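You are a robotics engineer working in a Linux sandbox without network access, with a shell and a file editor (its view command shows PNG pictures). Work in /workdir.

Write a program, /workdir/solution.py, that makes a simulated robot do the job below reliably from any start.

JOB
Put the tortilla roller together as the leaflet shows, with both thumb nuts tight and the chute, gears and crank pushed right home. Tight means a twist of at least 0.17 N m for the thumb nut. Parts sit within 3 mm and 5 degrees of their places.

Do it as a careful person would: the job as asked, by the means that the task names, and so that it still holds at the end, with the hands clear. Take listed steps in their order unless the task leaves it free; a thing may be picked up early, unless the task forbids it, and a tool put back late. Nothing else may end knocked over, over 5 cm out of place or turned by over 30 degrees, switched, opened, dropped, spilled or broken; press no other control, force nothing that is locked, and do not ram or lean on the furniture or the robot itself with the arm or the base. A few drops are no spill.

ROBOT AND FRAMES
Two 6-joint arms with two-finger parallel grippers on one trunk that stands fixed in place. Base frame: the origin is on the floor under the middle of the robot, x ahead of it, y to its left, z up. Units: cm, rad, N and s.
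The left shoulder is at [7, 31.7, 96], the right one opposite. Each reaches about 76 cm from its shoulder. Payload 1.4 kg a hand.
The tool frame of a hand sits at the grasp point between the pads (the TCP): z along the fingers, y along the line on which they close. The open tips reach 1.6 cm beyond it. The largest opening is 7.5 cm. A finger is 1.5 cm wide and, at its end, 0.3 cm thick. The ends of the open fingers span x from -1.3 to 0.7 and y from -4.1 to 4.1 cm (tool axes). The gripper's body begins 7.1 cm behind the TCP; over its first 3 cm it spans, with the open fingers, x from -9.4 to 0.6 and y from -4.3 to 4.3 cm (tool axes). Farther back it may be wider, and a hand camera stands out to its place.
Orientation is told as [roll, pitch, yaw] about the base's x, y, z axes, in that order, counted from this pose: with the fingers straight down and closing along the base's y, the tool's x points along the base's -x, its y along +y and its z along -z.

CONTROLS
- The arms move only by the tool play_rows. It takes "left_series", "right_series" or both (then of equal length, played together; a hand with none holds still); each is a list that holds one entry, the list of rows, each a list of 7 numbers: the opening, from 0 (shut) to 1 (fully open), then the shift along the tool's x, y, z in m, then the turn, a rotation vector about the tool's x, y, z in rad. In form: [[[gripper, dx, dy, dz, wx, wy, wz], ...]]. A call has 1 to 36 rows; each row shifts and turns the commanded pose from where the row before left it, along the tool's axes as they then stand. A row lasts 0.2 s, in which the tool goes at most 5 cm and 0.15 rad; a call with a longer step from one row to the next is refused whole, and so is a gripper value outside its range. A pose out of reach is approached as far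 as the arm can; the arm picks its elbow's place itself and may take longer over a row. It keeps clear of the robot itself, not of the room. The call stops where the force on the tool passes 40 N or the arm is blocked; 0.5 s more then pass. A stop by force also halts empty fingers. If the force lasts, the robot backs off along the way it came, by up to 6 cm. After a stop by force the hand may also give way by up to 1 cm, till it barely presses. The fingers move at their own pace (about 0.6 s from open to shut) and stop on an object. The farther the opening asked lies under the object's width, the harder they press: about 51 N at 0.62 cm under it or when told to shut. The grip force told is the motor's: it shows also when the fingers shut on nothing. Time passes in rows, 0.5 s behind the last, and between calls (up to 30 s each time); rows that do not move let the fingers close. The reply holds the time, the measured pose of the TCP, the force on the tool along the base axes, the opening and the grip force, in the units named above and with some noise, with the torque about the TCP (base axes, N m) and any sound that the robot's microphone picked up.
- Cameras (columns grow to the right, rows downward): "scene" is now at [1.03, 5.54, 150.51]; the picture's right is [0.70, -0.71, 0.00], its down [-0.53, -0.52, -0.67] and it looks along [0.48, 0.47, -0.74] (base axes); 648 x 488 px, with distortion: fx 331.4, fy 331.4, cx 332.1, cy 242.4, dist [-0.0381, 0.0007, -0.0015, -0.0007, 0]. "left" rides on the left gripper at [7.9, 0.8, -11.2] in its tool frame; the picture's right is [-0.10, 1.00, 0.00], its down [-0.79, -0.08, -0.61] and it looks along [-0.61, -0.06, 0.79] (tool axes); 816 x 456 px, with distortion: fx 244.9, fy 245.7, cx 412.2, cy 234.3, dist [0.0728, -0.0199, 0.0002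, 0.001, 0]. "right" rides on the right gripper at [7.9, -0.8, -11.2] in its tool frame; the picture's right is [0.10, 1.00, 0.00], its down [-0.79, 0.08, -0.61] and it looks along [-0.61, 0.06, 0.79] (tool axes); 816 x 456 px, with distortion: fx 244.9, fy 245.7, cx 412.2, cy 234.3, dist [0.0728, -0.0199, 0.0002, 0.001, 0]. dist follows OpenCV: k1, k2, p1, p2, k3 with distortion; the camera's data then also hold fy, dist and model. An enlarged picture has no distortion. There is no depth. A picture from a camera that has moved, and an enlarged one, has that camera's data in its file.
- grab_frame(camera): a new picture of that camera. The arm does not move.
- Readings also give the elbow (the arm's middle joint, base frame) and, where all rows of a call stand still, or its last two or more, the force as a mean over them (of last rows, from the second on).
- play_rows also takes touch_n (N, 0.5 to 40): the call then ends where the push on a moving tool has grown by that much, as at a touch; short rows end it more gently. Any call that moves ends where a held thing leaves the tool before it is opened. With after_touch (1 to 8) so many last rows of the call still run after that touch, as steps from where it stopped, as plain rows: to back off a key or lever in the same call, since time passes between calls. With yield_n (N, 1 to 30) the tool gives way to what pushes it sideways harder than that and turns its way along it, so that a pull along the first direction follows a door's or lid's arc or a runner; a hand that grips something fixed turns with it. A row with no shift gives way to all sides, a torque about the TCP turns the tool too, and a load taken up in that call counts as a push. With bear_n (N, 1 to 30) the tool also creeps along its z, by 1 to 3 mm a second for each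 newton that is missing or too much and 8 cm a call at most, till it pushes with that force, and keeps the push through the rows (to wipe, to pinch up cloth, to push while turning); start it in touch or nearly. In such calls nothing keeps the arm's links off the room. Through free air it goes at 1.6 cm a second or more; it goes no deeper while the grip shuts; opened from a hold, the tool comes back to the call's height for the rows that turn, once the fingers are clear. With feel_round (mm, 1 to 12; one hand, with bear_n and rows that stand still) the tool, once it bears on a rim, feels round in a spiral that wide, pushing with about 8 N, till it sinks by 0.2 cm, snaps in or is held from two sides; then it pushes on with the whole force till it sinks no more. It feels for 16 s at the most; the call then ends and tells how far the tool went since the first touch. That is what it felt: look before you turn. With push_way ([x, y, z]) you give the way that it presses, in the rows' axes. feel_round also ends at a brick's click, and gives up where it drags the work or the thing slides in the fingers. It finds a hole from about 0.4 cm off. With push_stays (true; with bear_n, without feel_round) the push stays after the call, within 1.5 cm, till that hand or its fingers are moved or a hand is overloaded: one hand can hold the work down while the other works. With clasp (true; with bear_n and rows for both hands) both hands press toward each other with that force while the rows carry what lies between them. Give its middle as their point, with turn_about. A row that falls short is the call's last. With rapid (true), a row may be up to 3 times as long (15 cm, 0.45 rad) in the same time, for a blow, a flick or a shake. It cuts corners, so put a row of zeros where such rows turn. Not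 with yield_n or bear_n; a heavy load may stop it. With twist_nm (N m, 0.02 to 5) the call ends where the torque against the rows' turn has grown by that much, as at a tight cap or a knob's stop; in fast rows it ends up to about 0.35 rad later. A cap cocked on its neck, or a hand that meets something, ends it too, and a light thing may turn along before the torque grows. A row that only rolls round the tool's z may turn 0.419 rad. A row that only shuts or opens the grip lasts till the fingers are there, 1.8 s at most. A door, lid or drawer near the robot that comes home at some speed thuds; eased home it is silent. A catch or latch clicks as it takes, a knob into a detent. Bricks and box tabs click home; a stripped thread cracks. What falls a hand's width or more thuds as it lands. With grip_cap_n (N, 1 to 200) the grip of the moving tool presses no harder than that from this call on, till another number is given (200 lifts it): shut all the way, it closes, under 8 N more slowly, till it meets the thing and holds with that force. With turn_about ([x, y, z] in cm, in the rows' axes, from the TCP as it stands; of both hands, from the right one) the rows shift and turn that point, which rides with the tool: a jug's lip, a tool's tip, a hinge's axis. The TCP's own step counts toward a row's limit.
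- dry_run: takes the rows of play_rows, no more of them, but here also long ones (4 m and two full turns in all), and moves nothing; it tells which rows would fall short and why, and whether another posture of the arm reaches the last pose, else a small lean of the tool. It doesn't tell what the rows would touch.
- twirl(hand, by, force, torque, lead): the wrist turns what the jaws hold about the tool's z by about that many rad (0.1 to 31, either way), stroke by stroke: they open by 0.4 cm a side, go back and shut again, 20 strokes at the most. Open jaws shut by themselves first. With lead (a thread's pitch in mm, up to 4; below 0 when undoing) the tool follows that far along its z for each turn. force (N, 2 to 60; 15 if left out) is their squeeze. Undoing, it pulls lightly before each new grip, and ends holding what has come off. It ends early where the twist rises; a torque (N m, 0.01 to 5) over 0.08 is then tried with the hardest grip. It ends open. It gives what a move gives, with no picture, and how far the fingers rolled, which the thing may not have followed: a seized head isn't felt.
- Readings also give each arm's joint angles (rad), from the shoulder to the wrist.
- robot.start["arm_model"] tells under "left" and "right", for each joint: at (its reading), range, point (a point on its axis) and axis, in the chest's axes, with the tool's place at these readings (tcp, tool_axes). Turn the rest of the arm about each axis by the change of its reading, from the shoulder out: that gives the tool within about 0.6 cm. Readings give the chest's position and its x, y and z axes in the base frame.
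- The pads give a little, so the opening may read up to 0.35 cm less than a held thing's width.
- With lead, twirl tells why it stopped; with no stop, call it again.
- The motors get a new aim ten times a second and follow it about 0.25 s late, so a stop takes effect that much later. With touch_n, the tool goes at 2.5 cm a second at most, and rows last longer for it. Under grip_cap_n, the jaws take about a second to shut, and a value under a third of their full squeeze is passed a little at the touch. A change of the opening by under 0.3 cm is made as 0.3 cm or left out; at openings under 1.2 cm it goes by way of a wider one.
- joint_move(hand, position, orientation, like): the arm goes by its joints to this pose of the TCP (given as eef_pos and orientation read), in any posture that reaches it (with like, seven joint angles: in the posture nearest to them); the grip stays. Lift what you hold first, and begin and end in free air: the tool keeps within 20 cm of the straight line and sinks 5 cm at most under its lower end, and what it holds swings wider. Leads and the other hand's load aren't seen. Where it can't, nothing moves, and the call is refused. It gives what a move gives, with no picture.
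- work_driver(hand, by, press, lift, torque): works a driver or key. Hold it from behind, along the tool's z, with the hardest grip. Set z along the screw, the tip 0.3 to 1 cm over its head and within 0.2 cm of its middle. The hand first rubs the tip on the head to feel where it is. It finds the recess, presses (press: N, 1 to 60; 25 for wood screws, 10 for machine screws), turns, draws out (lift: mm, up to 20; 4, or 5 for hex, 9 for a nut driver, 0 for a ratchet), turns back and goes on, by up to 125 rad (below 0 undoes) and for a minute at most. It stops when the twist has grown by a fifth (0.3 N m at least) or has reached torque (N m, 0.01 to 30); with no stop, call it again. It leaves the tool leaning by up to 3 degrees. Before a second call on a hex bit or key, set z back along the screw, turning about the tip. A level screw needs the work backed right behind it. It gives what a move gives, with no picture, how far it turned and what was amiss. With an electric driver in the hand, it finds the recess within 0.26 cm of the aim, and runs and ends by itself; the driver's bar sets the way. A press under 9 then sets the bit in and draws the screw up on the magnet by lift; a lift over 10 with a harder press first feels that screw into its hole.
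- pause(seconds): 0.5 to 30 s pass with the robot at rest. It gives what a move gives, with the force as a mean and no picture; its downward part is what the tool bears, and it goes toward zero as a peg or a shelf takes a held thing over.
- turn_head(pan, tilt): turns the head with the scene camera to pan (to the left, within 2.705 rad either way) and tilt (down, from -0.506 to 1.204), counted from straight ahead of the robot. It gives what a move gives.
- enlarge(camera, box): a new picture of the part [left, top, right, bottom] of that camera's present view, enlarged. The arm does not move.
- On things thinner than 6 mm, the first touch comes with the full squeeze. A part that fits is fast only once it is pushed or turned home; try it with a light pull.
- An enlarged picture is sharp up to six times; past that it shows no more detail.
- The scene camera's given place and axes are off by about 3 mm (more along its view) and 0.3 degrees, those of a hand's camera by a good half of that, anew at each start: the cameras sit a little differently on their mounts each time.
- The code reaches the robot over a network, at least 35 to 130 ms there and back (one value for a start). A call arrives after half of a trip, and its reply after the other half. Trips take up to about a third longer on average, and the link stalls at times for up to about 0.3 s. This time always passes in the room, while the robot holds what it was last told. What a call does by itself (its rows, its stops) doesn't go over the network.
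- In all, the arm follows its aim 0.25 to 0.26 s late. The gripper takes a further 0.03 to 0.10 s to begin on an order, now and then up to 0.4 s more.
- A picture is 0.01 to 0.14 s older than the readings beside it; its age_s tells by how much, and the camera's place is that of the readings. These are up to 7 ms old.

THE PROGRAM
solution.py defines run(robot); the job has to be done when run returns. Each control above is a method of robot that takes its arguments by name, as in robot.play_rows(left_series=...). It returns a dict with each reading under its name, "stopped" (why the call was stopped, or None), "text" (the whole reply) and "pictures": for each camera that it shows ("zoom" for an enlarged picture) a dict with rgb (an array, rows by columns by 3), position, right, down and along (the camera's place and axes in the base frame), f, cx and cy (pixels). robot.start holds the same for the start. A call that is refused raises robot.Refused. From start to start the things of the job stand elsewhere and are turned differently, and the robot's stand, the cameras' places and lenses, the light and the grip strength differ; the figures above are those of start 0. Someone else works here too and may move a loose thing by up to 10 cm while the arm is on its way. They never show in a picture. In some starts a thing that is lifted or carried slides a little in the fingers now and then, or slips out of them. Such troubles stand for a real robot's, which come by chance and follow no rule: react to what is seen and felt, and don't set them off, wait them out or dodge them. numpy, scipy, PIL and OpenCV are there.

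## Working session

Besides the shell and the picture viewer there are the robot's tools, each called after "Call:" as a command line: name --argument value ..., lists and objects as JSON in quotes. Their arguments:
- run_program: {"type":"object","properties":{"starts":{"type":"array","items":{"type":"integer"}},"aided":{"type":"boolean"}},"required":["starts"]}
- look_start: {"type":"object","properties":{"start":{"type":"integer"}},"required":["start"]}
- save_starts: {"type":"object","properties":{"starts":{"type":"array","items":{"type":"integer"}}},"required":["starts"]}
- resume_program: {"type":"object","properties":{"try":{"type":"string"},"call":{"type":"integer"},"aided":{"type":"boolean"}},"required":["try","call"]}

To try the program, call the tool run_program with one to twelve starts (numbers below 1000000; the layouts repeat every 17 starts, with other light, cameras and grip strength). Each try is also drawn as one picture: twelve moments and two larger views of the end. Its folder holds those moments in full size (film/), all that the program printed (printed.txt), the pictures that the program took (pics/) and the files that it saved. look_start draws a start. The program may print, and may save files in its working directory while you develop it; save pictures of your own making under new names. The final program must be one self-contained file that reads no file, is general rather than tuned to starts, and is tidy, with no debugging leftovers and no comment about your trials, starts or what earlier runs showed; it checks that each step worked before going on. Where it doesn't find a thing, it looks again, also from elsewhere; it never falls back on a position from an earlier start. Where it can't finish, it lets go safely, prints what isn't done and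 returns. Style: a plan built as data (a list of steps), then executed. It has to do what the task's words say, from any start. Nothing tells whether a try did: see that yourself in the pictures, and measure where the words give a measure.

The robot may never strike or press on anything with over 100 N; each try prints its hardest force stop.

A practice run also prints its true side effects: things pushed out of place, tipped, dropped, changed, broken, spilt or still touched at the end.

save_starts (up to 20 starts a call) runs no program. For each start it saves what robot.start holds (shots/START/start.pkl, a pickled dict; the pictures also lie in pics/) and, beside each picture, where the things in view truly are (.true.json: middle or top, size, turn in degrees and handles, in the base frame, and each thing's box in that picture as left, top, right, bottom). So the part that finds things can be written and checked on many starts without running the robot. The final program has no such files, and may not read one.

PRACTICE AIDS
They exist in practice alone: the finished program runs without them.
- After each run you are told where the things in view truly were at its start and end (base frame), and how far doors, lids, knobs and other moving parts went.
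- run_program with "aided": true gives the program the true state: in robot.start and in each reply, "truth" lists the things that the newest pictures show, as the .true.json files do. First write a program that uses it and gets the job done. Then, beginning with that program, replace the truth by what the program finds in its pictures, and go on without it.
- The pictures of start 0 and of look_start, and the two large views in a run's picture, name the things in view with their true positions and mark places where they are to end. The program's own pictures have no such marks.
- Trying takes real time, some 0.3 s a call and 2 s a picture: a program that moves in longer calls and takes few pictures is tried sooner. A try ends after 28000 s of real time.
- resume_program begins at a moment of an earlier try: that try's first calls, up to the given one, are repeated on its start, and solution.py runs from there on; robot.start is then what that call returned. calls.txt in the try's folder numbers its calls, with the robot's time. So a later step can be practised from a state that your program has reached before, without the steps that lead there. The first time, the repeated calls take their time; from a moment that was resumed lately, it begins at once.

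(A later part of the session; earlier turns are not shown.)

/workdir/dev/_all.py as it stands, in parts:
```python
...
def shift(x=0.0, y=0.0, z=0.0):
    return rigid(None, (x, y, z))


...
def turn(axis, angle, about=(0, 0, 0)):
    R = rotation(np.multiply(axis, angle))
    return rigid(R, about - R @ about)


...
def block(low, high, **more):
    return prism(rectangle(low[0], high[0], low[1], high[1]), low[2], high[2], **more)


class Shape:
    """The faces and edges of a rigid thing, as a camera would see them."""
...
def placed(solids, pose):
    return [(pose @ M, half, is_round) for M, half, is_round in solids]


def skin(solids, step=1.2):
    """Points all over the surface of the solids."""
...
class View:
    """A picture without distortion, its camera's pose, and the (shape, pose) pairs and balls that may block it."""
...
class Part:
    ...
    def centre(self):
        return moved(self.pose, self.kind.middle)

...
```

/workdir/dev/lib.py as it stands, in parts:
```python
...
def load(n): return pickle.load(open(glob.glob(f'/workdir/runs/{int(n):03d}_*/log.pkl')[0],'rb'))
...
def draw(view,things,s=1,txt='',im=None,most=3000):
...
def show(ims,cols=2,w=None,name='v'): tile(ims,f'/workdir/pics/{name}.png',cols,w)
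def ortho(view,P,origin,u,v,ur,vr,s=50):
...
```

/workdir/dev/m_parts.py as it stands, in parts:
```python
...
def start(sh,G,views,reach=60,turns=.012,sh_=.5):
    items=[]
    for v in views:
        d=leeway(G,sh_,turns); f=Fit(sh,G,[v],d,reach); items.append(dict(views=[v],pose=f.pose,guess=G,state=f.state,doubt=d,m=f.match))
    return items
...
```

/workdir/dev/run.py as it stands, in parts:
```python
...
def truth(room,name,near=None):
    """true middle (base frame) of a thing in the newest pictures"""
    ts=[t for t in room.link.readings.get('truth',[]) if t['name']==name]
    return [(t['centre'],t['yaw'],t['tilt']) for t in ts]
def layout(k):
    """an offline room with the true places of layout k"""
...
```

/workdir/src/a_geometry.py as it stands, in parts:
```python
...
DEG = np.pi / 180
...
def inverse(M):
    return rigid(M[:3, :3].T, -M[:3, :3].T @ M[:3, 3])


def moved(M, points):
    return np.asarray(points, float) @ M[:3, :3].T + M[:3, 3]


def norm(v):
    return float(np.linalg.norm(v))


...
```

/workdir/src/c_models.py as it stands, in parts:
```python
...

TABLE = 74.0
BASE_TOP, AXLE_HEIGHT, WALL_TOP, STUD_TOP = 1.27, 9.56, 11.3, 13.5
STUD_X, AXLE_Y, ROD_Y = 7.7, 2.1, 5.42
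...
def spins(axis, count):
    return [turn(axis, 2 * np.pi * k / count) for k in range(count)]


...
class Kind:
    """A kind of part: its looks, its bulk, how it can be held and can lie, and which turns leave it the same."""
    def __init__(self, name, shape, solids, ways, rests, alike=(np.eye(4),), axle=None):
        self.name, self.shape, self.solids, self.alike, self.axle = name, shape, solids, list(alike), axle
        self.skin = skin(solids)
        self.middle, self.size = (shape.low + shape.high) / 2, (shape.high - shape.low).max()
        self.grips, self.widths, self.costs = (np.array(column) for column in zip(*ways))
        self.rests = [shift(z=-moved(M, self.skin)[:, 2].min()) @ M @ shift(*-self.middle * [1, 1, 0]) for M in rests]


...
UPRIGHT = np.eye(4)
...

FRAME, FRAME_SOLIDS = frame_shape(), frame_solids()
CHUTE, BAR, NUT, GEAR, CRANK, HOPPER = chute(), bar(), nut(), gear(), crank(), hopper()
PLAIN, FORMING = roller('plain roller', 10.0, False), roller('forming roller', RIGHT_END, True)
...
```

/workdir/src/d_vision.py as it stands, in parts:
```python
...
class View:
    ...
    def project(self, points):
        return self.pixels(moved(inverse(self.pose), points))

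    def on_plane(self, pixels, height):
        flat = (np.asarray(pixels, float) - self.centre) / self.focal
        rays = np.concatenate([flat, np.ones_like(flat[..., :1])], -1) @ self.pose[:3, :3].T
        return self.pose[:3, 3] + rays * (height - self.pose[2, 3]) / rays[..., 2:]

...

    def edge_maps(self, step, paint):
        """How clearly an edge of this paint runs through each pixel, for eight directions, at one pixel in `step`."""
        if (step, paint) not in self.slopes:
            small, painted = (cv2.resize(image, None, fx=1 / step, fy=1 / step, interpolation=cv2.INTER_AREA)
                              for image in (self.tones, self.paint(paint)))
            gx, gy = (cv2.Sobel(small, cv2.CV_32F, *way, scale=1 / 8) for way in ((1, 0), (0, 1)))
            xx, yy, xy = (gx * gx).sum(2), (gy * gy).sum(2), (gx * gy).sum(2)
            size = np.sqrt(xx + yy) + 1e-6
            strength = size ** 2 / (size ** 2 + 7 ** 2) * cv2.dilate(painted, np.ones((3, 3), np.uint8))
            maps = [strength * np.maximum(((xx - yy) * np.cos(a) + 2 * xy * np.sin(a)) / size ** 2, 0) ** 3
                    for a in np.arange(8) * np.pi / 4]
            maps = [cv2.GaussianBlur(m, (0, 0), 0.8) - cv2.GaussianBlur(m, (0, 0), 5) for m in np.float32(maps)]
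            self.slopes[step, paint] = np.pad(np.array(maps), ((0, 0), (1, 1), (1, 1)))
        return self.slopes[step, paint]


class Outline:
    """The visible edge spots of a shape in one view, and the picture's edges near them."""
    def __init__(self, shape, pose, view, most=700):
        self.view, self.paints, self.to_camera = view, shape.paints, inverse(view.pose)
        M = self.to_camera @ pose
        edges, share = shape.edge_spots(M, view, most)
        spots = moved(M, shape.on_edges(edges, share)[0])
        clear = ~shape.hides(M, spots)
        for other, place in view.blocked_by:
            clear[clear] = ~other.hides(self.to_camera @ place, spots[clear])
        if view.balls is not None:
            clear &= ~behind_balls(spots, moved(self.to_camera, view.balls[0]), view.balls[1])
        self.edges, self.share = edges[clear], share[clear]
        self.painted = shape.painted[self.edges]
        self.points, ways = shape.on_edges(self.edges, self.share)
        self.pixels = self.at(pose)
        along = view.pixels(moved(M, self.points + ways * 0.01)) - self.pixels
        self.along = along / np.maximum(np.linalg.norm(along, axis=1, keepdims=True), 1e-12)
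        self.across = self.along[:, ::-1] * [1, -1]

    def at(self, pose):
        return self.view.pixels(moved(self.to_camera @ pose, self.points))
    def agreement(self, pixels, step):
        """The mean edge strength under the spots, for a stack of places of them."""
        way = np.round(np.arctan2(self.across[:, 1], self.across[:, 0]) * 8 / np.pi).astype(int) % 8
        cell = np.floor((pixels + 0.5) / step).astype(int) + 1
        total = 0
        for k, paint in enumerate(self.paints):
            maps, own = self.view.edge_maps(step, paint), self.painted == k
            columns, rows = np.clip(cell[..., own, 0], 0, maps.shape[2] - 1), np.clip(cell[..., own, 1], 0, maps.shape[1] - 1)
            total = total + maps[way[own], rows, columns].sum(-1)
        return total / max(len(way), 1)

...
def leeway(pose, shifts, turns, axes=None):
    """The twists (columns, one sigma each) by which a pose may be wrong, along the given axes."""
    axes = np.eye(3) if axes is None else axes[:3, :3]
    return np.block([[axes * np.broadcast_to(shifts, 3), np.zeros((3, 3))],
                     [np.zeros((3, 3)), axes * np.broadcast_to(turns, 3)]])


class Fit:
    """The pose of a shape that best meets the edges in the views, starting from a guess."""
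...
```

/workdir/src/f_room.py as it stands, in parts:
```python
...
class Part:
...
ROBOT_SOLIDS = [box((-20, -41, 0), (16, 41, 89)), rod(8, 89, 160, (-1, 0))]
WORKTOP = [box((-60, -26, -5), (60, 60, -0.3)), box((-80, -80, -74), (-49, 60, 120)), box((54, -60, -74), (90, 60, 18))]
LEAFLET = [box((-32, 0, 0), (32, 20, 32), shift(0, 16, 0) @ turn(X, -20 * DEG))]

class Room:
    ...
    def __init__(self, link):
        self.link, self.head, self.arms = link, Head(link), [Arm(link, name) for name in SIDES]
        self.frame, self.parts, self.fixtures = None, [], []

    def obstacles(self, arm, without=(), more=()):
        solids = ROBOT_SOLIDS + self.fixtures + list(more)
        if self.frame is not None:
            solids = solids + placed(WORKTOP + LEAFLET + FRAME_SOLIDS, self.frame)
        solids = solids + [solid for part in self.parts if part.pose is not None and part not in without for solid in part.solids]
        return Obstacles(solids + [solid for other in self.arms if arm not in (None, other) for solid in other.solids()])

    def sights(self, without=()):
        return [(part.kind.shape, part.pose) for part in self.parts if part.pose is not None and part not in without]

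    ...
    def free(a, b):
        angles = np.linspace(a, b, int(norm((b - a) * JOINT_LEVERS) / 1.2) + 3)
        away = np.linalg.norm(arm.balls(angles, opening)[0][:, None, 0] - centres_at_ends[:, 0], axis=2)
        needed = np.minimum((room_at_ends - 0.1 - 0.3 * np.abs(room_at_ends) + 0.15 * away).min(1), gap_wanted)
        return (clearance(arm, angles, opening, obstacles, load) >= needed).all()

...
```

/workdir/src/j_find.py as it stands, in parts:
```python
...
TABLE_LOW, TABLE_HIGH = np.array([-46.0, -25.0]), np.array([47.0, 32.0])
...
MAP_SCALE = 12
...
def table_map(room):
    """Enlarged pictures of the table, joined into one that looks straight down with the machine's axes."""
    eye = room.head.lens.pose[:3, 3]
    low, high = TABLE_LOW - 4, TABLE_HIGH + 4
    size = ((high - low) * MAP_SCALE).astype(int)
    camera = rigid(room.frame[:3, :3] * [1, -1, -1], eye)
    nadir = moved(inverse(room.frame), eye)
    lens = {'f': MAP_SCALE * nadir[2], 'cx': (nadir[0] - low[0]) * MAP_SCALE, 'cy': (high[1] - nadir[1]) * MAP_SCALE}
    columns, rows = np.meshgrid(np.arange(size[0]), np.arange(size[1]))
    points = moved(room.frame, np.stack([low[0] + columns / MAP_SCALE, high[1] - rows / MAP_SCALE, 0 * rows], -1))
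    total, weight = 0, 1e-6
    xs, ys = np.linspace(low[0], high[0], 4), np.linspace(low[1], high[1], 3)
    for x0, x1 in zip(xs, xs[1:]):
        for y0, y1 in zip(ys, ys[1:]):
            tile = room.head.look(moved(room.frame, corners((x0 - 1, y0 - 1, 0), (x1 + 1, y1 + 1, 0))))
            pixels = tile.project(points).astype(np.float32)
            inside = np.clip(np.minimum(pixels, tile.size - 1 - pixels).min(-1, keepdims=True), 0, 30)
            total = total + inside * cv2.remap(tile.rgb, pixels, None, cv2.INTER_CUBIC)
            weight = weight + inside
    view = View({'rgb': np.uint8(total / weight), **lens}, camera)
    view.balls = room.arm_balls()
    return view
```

View /workdir/pics/v.png

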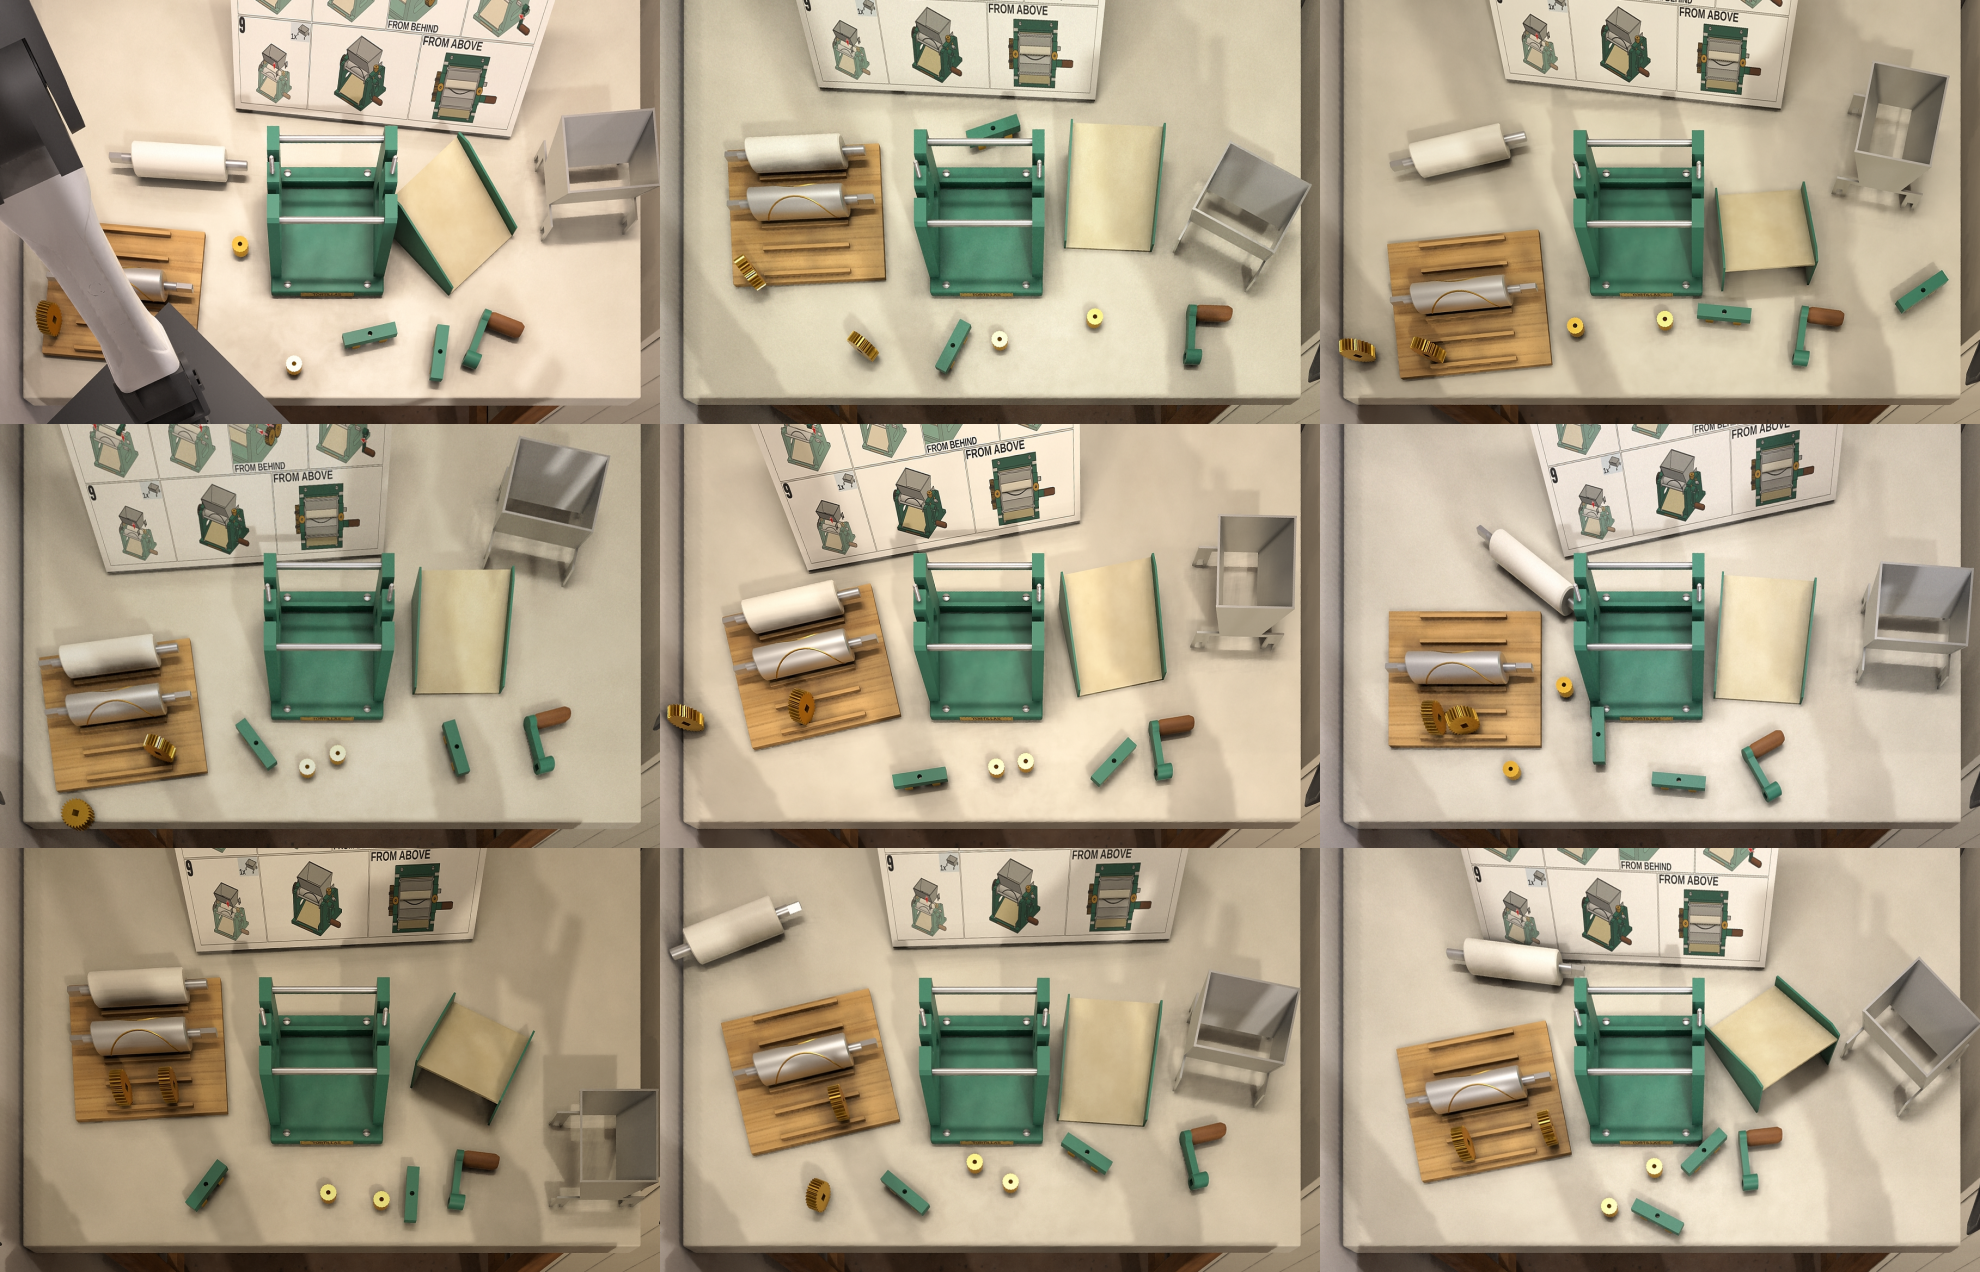

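View /workdir/pics/w.png

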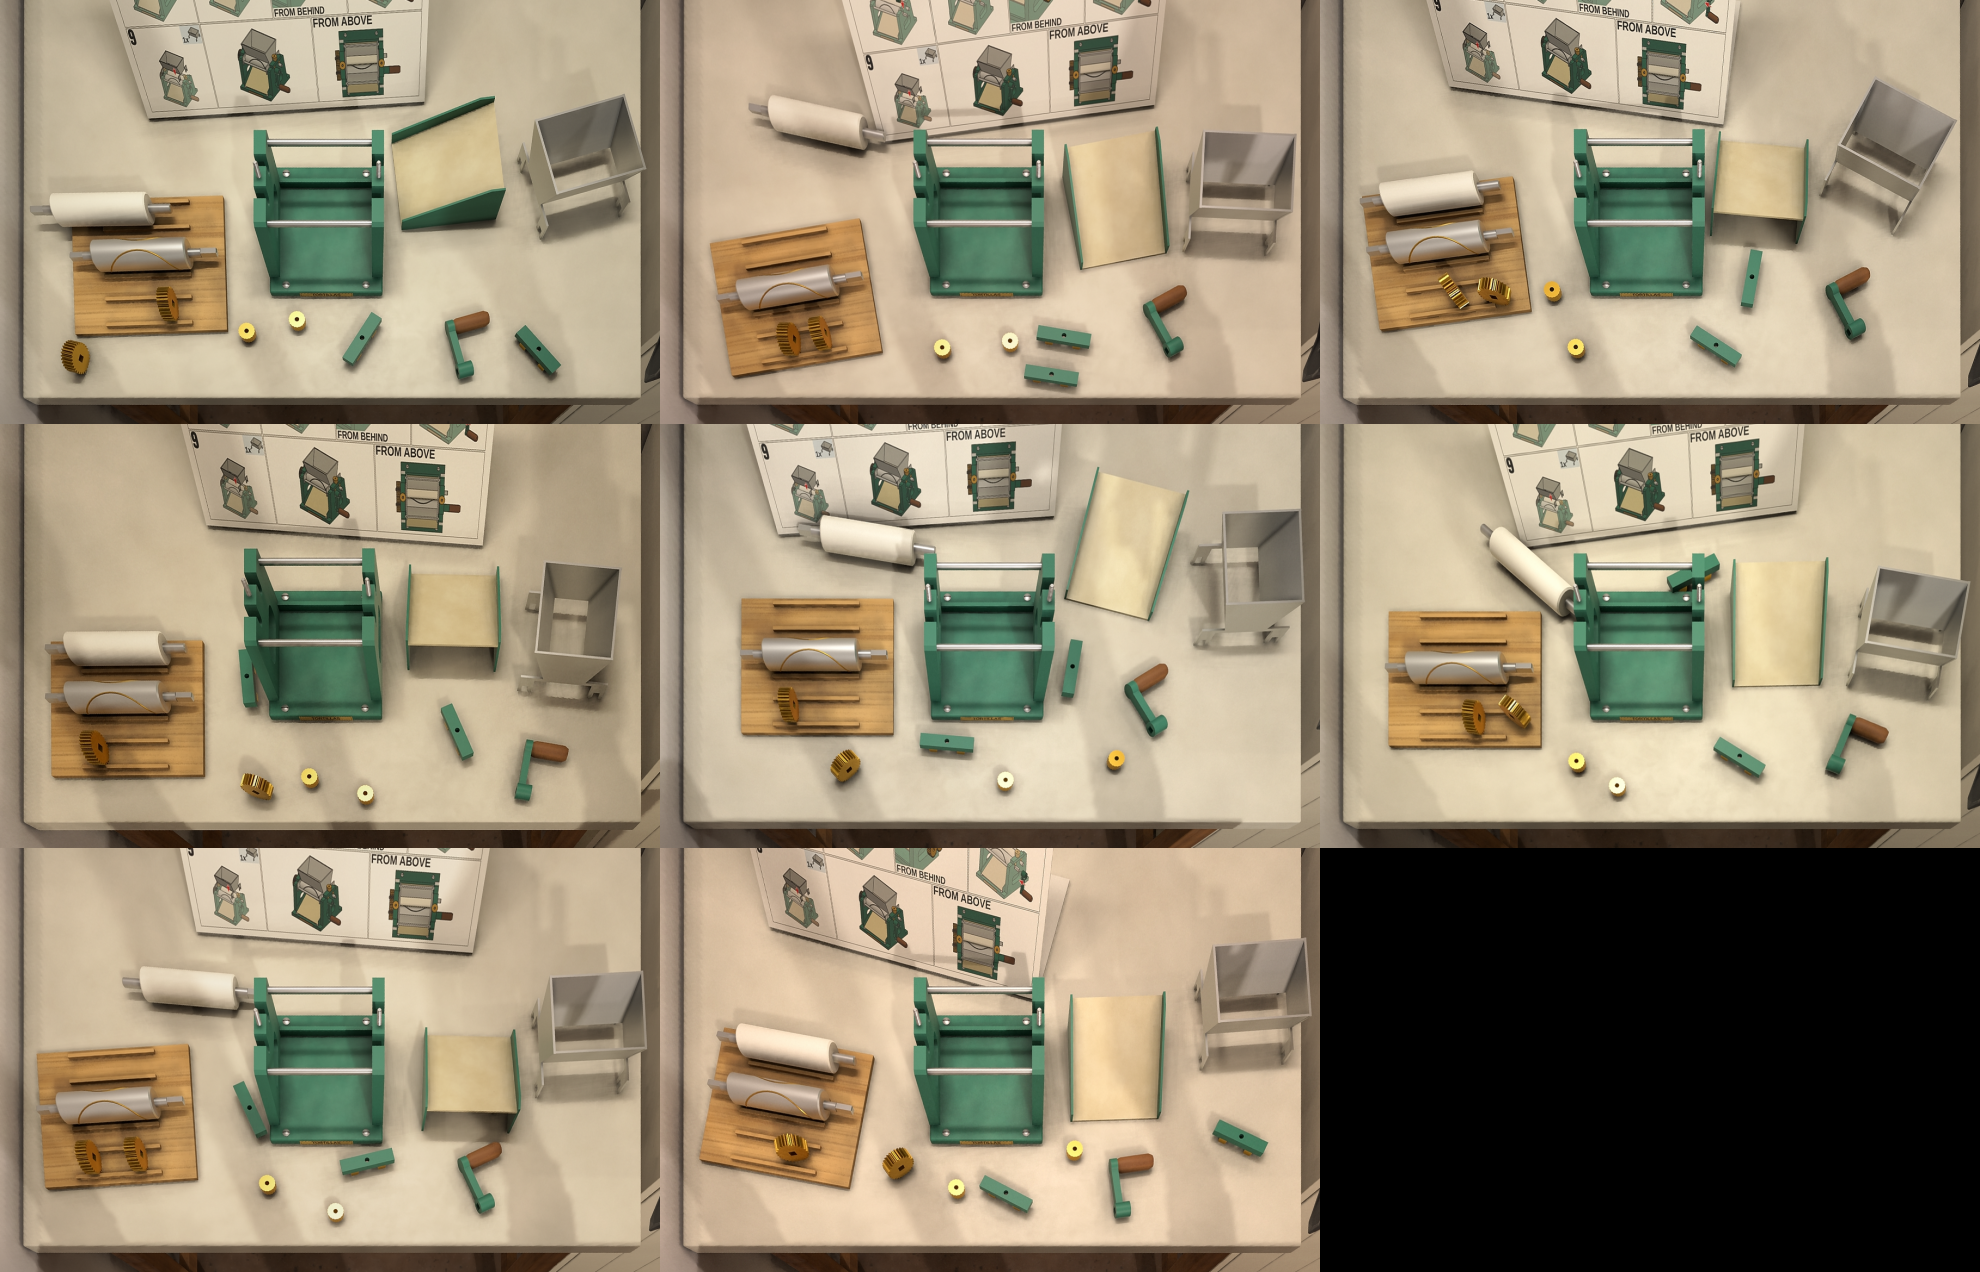

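```bash
cd /workdir/dev; cat >> run.py <<'F'
def survey_data(k):
    room,v,tr=pickle.load(open(glob.glob(f'/workdir/runs/02[23]_start{k}/log.pkl')[0],'rb'))
    w=View({'rgb':v.rgb,'f':v.focal[0],'cx':v.centre[0],'cy':v.centre[1]},v.pose); w.balls=v.balls
    room.truth=layout(k); return room,w
F
cat > t13.py <<'F'
from run import *
from bundle import bundle
ims=[]
for k in (13,2):
    room,v=survey_data(k); t=[t for t in room.truth.things if 'board' in t['name']]
    c,y={13:((52.9,23.7),-90),2:((43.5,34.8),-84)}[k]
    P=shift(*c,74)@turn(Z,y*DEG); ims.append(ortho(v,P,(0,0,1.4),X,Y,(-13,13),(-12,12),25))
S=pickle.load(open('/workdir/shots/1/start.pkl','rb')); v=View(S['pictures']['scene']); F=layout(1).frame
for lean in (20,):
    ims.append(ortho(v,F@shift(0,21.7,0)@turn(X,-lean*DEG),(0,0,0),X,Z,(-26,26),(-4,36),15))
show(ims,3,650)
F
python t13.py
```

```text
(no output)
```

View /workdir/pics/v.png

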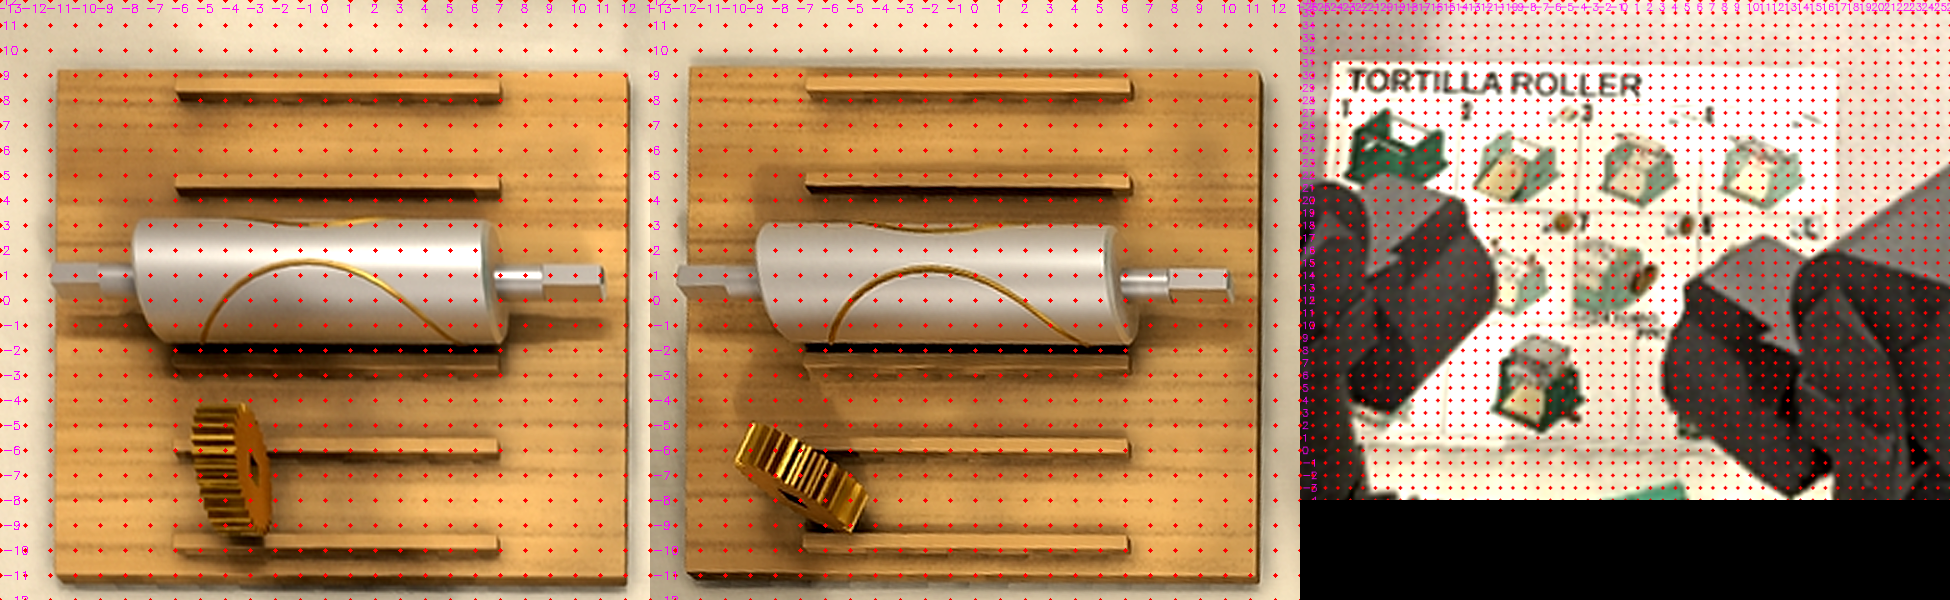

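```bash
cd /workdir; python - <<'F'
p='/workdir/src/c_models.py'; s=open(p).read()
s=s.replace('''FRAME, FRAME_SOLIDS =''','''def board():
    blocks = [((-11.5, -10.2, 0), (11.5, 10.2, BOARD_TOP))]
    blocks += [((-6.5, k * y - 0.25, BOARD_TOP), (6.5, k * y + 0.25, 1.4)) for y in (1.9, 5.27, 9.07) for k in (-1, 1)]
    shape = Shape(*[block(*one) for one in blocks], paint='brass')
    return Kind('board', shape, [box(*one) for one in blocks], [], [UPRIGHT], spins(Z, 2))


def leaflet():
    sheet, lean = ((-20.4, 0, 0.1), (20.4, 0.3, 31)), turn(X, -LEAN * DEG)
    return Kind('leaflet', Shape(block(*sheet, at=lean)), [box((-21, -0.3, 0), (21, 1, 32), lean), box((-21, 0, 0), (21, 14, 3))], [], [UPRIGHT])


LEAN = 20
BOARD, LEAFLET = board(), leaflet()
FRAME, FRAME_SOLIDS =''')
s=s.replace("TABLE = 74.0\n","TABLE, BOARD_TOP = 74.0, 0.8\n")
s=s.replace("self.grips, self.widths, self.costs = (np.array(column) for column in zip(*ways))","self.grips, self.widths, self.costs = (np.array([way[k] for way in ways]) for k in range(3))")
open(p,'w').write(s)
p='/workdir/src/f_room.py'; s=open(p).read()
s=s.replace("LEAFLET = [box((-32, 0, 0), (32, 20, 32), shift(0, 16, 0) @ turn(X, -20 * DEG))]","BACKDROP = [box((-32, 0, 0), (32, 20, 32), shift(0, 14, 0) @ turn(X, -20 * DEG))]")
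s=s.replace("self.frame, self.parts, self.fixtures = None, [], []","self.frame, self.parts, self.backdrop = None, [], BACKDROP")
s=s.replace("solids = ROBOT_SOLIDS + self.fixtures + list(more)","solids = ROBOT_SOLIDS + list(more)").replace("WORKTOP + LEAFLET + FRAME_SOLIDS","WORKTOP + self.backdrop + FRAME_SOLIDS")
open(p,'w').write(s)
p='/workdir/src/j_find.py'; s=open(p).read()
s=s.replace("low, high = TABLE_LOW - 4, TABLE_HIGH + 4","low, high = TABLE_LOW - 4, TABLE_HIGH + (9, 4)")
s+='''

def footprint(view, solids):
    """The pixels that these solids cover."""
    mask = np.zeros(view.size[::-1], np.uint8)
    for solid in solids:
        cv2.fillConvexPoly(mask, cv2.convexHull(np.int32(np.round(view.project(skin([solid], 50 if not solid[2] else 2))))), 1)
    return mask


def explained(room, view):
    """The pixels of the map that show the robot, or a thing whose place is known."""
    known = [solid for part in room.parts if part.pose is not None and part.kind is not BOARD for solid in part.solids]
    arms = [rod(r, -r, r, at=shift(*c)) for c, r in zip(*view.balls) if r > 1.5]
    return cv2.dilate(footprint(view, known + arms + placed(FRAME_SOLIDS, room.frame) + ROBOT_SOLIDS[:1]), np.ones((3, 3), np.uint8))


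def lying(kind, rests):
    """The unlike ways in which a part can lie: each of its rests at close enough headings."""
    for rest in rests:
        same = sum(norm((rest @ M @ inverse(rest))[:3, 2] - Z) < 0.01 for M in kind.alike)
        if kind.axle is not None:
            same = 360 if abs(rest[2, :3] @ kind.axle) > 0.9 else 2
        for yaw in np.arange(0, 2 * np.pi / same - 0.001, min(1.4 / min(kind.size, 16), 0.26)):
            yield turn(Z, yaw) @ rest


def candidates(room, view, kind, rests, free, most=6):
    """The places on the map where the kind's outline meets the most edges."""
    step, cell = (2 if kind.size < 3 else 3 if kind.size < 10 else 4), 16
    small = cv2.resize(free.astype(np.float32), None, fx=1 / step, fy=1 / step, interpolation=cv2.INTER_AREA)
    span, border = cell * MAP_SCALE // step + 1, 50 * MAP_SCALE // step
    maps = [np.pad(view.edge_maps(step, paint)[:, 1:-1, 1:-1] * small, ((0, 0), (border,) * 2, (border,) * 2)) for paint in kind.shape.paints]
    found = []
    for x in np.arange(TABLE_LOW[0] + cell / 2 - 2, TABLE_HIGH[0], cell):
        for y in np.arange(TABLE_LOW[1] + cell / 2, TABLE_HIGH[1] - 4, cell):
            for pose in lying(kind, rests):
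                pose = room.frame @ shift(x, y) @ pose
                outline = Outline(kind.shape, pose, view.unbounded(), 160)
                cells = np.floor((outline.pixels + 0.5) / step).astype(int) + border - span // 2
                score = np.mean([maps[paint][way, row:row + span, column:column + span]
                                 for paint, way, (column, row) in zip(outline.painted, outline.ways, cells)], axis=0)
                row, column = np.unravel_index(score.argmax(), score.shape)
                centre = moved(pose, kind.middle)
                there = view.on_plane(view.project(centre) + (np.array([column, row]) - span // 2) * step, centre[2])
                found.append((score.max(), shift(*there - centre) @ pose))
    chosen = []
    for score, pose in sorted(found, key=lambda entry: -entry[0]):
        near = sum(norm(moved(pose, kind.middle) - moved(other, kind.middle)) < 2 for _, other in chosen)
        if near < 2 and len(chosen) < most:
            chosen.append((score, pose))
    return chosen
'''
open(p,'w').write(s)
p='/workdir/src/d_vision.py'; s=open(p).read()
s=s.replace("import","import")
s=s.replace('''        self.across = self.along[:, ::-1] * [1, -1]
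''','''        self.across = self.along[:, ::-1] * [1, -1]
        self.ways = np.round(np.arctan2(self.across[:, 1], self.across[:, 0]) * 8 / np.pi).astype(int) % 8
''')
s=s.replace('''        way = np.round(np.arctan2(self.across[:, 1], self.across[:, 0]) * 8 / np.pi).astype(int) % 8
''','').replace("maps[way[own], rows, columns]","maps[self.ways[own], rows, columns]").replace("max(len(way), 1)","max(len(self.ways), 1)")
s=s.replace('''    def edge_maps(self''','''    def unbounded(self):
        """The same view with nothing in the way."""
        view = copy.copy(self)
        view.blocked_by, view.balls = [], None
        return view

    def edge_maps(self''')
open(p,'w').write(s)
p='/workdir/src/a_geometry.py'; s=open(p).read(); open(p,'w').write("import copy\n\n"+s)
F
cd dev; cat > t14.py <<'F'
from run import *
for k in map(int,sys.argv[1:]):
    room,v=survey_data(k); room.parts=[]; out=''
    for kind,n in ((LEAFLET,1),(BOARD,1),(CHUTE,1),(HOPPER,1),(PLAIN,2),(CRANK,1),(BAR,2),(GEAR,2),(NUT,2)):
        t=time.process_time(); c=candidates(room,v,kind,kind.rests[:2 if kind in(CRANK,GEAR) else 1],1-explained(room,v)); v.blocked_by=room.sights()+[(FRAME,room.frame)]
        tr=[p.centre for p in room.truth.parts if p.kind.name[-4:]==kind.name[-4:]]; res=[]
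        for s,P in c:
            f=Fit(kind.shape,P,[v],leeway(P,(.4,.4,.01),(.002,.002,.06)),most=299); res.append((s*f.match,s,f))
        res.sort(key=lambda r:-r[0]); got=[]
        print(k,kind.name,f'{time.process_time()-t:.1f}s',' | '.join(f"{s:.2f} {f.match:.2f} {f.count} e={min([norm((moved(f.pose,kind.middle)-x)[:2]) for x in tr]+[99]):.1f}" for _,s,f in res))
        for _,s,f in res:
            if len(got)<n and all(norm(moved(f.pose,kind.middle)-g.centre)>1.7 for g in got): got.append(Part(kind,f.pose))
        room.parts+=got
    v.blocked_by=[]; cv2.imwrite(f'/workdir/pics/m{k}.png',draw(v,room.sights(),txt=str(k),most=500))
F
python t14.py 1 14; cd ..; python tile.py pics/v.png 2 980 pics/m1.png pics/m14.png
```

```text
1 leaflet 1.4s 0.28 0.69 235 e=99.0 | 0.24 0.71 285 e=99.0 | 0.26 0.59 299 e=99.0 | 0.27 0.57 272 e=99.0 | 0.23 0.60 299 e=99.0 | 0.24 0.57 299 e=99.0
1 board 1.0s 0.12 0.59 299 e=99.0 | 0.12 0.59 299 e=99.0 | 0.07 0.44 299 e=99.0 | 0.07 0.30 279 e=99.0 | 0.07 0.29 299 e=99.0 | 0.06 0.14 299 e=99.0
1 chute 1.1s 0.37 0.87 221 e=0.7 | 0.37 0.87 221 e=0.7 | 0.26 0.54 239 e=2.7 | 0.27 0.52 221 e=3.4 | 0.26 0.52 221 e=3.4 | 0.24 0.54 239 e=2.7
1 hopper 0.7s 0.23 0.80 227 e=0.8 | 0.19 0.80 227 e=0.8 | 0.14 0.37 209 e=34.5 | 0.14 0.33 234 e=11.3 | 0.15 0.26 233 e=22.7 | 0.14 0.24 233 e=22.7
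1 plain roller 1.0s 0.20 0.71 245 e=1.1 | 0.20 0.72 246 e=1.1 | 0.16 0.52 265 e=10.5 | 0.15 0.52 265 e=10.5 | 0.13 0.41 257 e=30.9 | 0.13 0.34 272 e=40.4
1 crank 1.7s 0.29 0.82 219 e=0.8 | 0.27 0.82 219 e=0.8 | 0.15 0.37 232 e=4.5 | 0.12 0.36 228 e=7.3 | 0.12 0.34 233 e=3.9 | 0.11 0.20 216 e=53.1
1 bar 0.5s 0.35 0.83 184 e=0.6 | 0.24 0.87 146 e=0.6 | 0.23 0.83 184 e=0.6 | 0.14 0.88 145 e=0.6 | 0.10 0.24 110 e=19.5 | 0.08 0.24 170 e=7.6
1 gear 0.5s 0.21 0.71 167 e=0.5 | 0.19 0.71 163 e=0.5 | 0.12 0.36 169 e=21.9 | 0.11 0.35 156 e=23.2 | 0.10 0.34 167 e=22.0 | 0.08 0.32 156 e=23.5
1 nut 0.2s 0.25 0.60 67 e=0.7 | 0.16 0.45 69 e=0.6 | 0.10 0.54 23 e=35.3 | 0.10 0.49 48 e=29.9 | 0.07 0.18 21 e=19.6 | 0.04 0.15 79 e=31.9
14 leaflet 1.2s 0.27 0.71 235 e=99.0 | 0.26 0.68 247 e=99.0 | 0.24 0.68 291 e=99.0 | 0.26 0.57 299 e=99.0 | 0.23 0.56 299 e=99.0 | 0.25 0.52 299 e=99.0
14 board 0.9s 0.23 0.69 299 e=99.0 | 0.14 0.70 299 e=99.0 | 0.11 0.49 299 e=99.0 | 0.09 0.47 299 e=99.0 | 0.09 0.27 299 e=99.0 | 0.08 0.27 299 e=99.0
14 chute 1.0s 0.35 0.80 221 e=0.7 | 0.34 0.80 221 e=0.7 | 0.25 0.46 239 e=3.0 | 0.22 0.46 239 e=3.0 | 0.22 0.38 219 e=6.7 | 0.21 0.38 219 e=6.7
14 hopper 0.7s 0.13 0.29 230 e=58.7 | 0.16 0.21 235 e=58.6 | 0.17 0.18 232 e=62.5 | 0.15 0.20 236 e=60.3 | 0.15 0.15 232 e=75.2 | 0.13 0.17 227 e=74.6
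14 plain roller 1.0s 0.19 0.83 205 e=0.7 | 0.18 0.83 205 e=0.7 | 0.13 0.40 226 e=56.8 | 0.13 0.39 260 e=26.2 | 0.13 0.39 273 e=24.1 | 0.13 0.34 261 e=7.1
14 crank 1.9s 0.27 0.83 220 e=0.6 | 0.18 0.51 230 e=0.6 | 0.18 0.43 226 e=4.9 | 0.20 0.35 231 e=5.5 | 0.14 0.39 229 e=1.7 | 0.15 0.34 232 e=6.1
14 bar 0.5s 0.35 0.87 187 e=0.7 | 0.20 0.87 187 e=0.7 | 0.17 0.87 132 e=0.8 | 0.13 0.87 133 e=0.8 | 0.16 0.50 186 e=0.6 | 0.11 0.22 170 e=17.2
14 gear 0.5s 0.18 0.77 148 e=1.4 | 0.14 0.76 147 e=1.4 | 0.10 0.46 169 e=7.1 | 0.11 0.41 159 e=13.6 | 0.12 0.37 150 e=3.0 | 0.11 0.34 156 e=15.0
14 nut 0.2s 0.36 0.81 67 e=0.7 | 0.12 0.60 46 e=9.8 | 0.09 0.56 51 e=24.8 | 0.09 0.35 53 e=32.4 | 0.06 0.31 52 e=28.7 | 0.04 0.14 75 e=21.4
```

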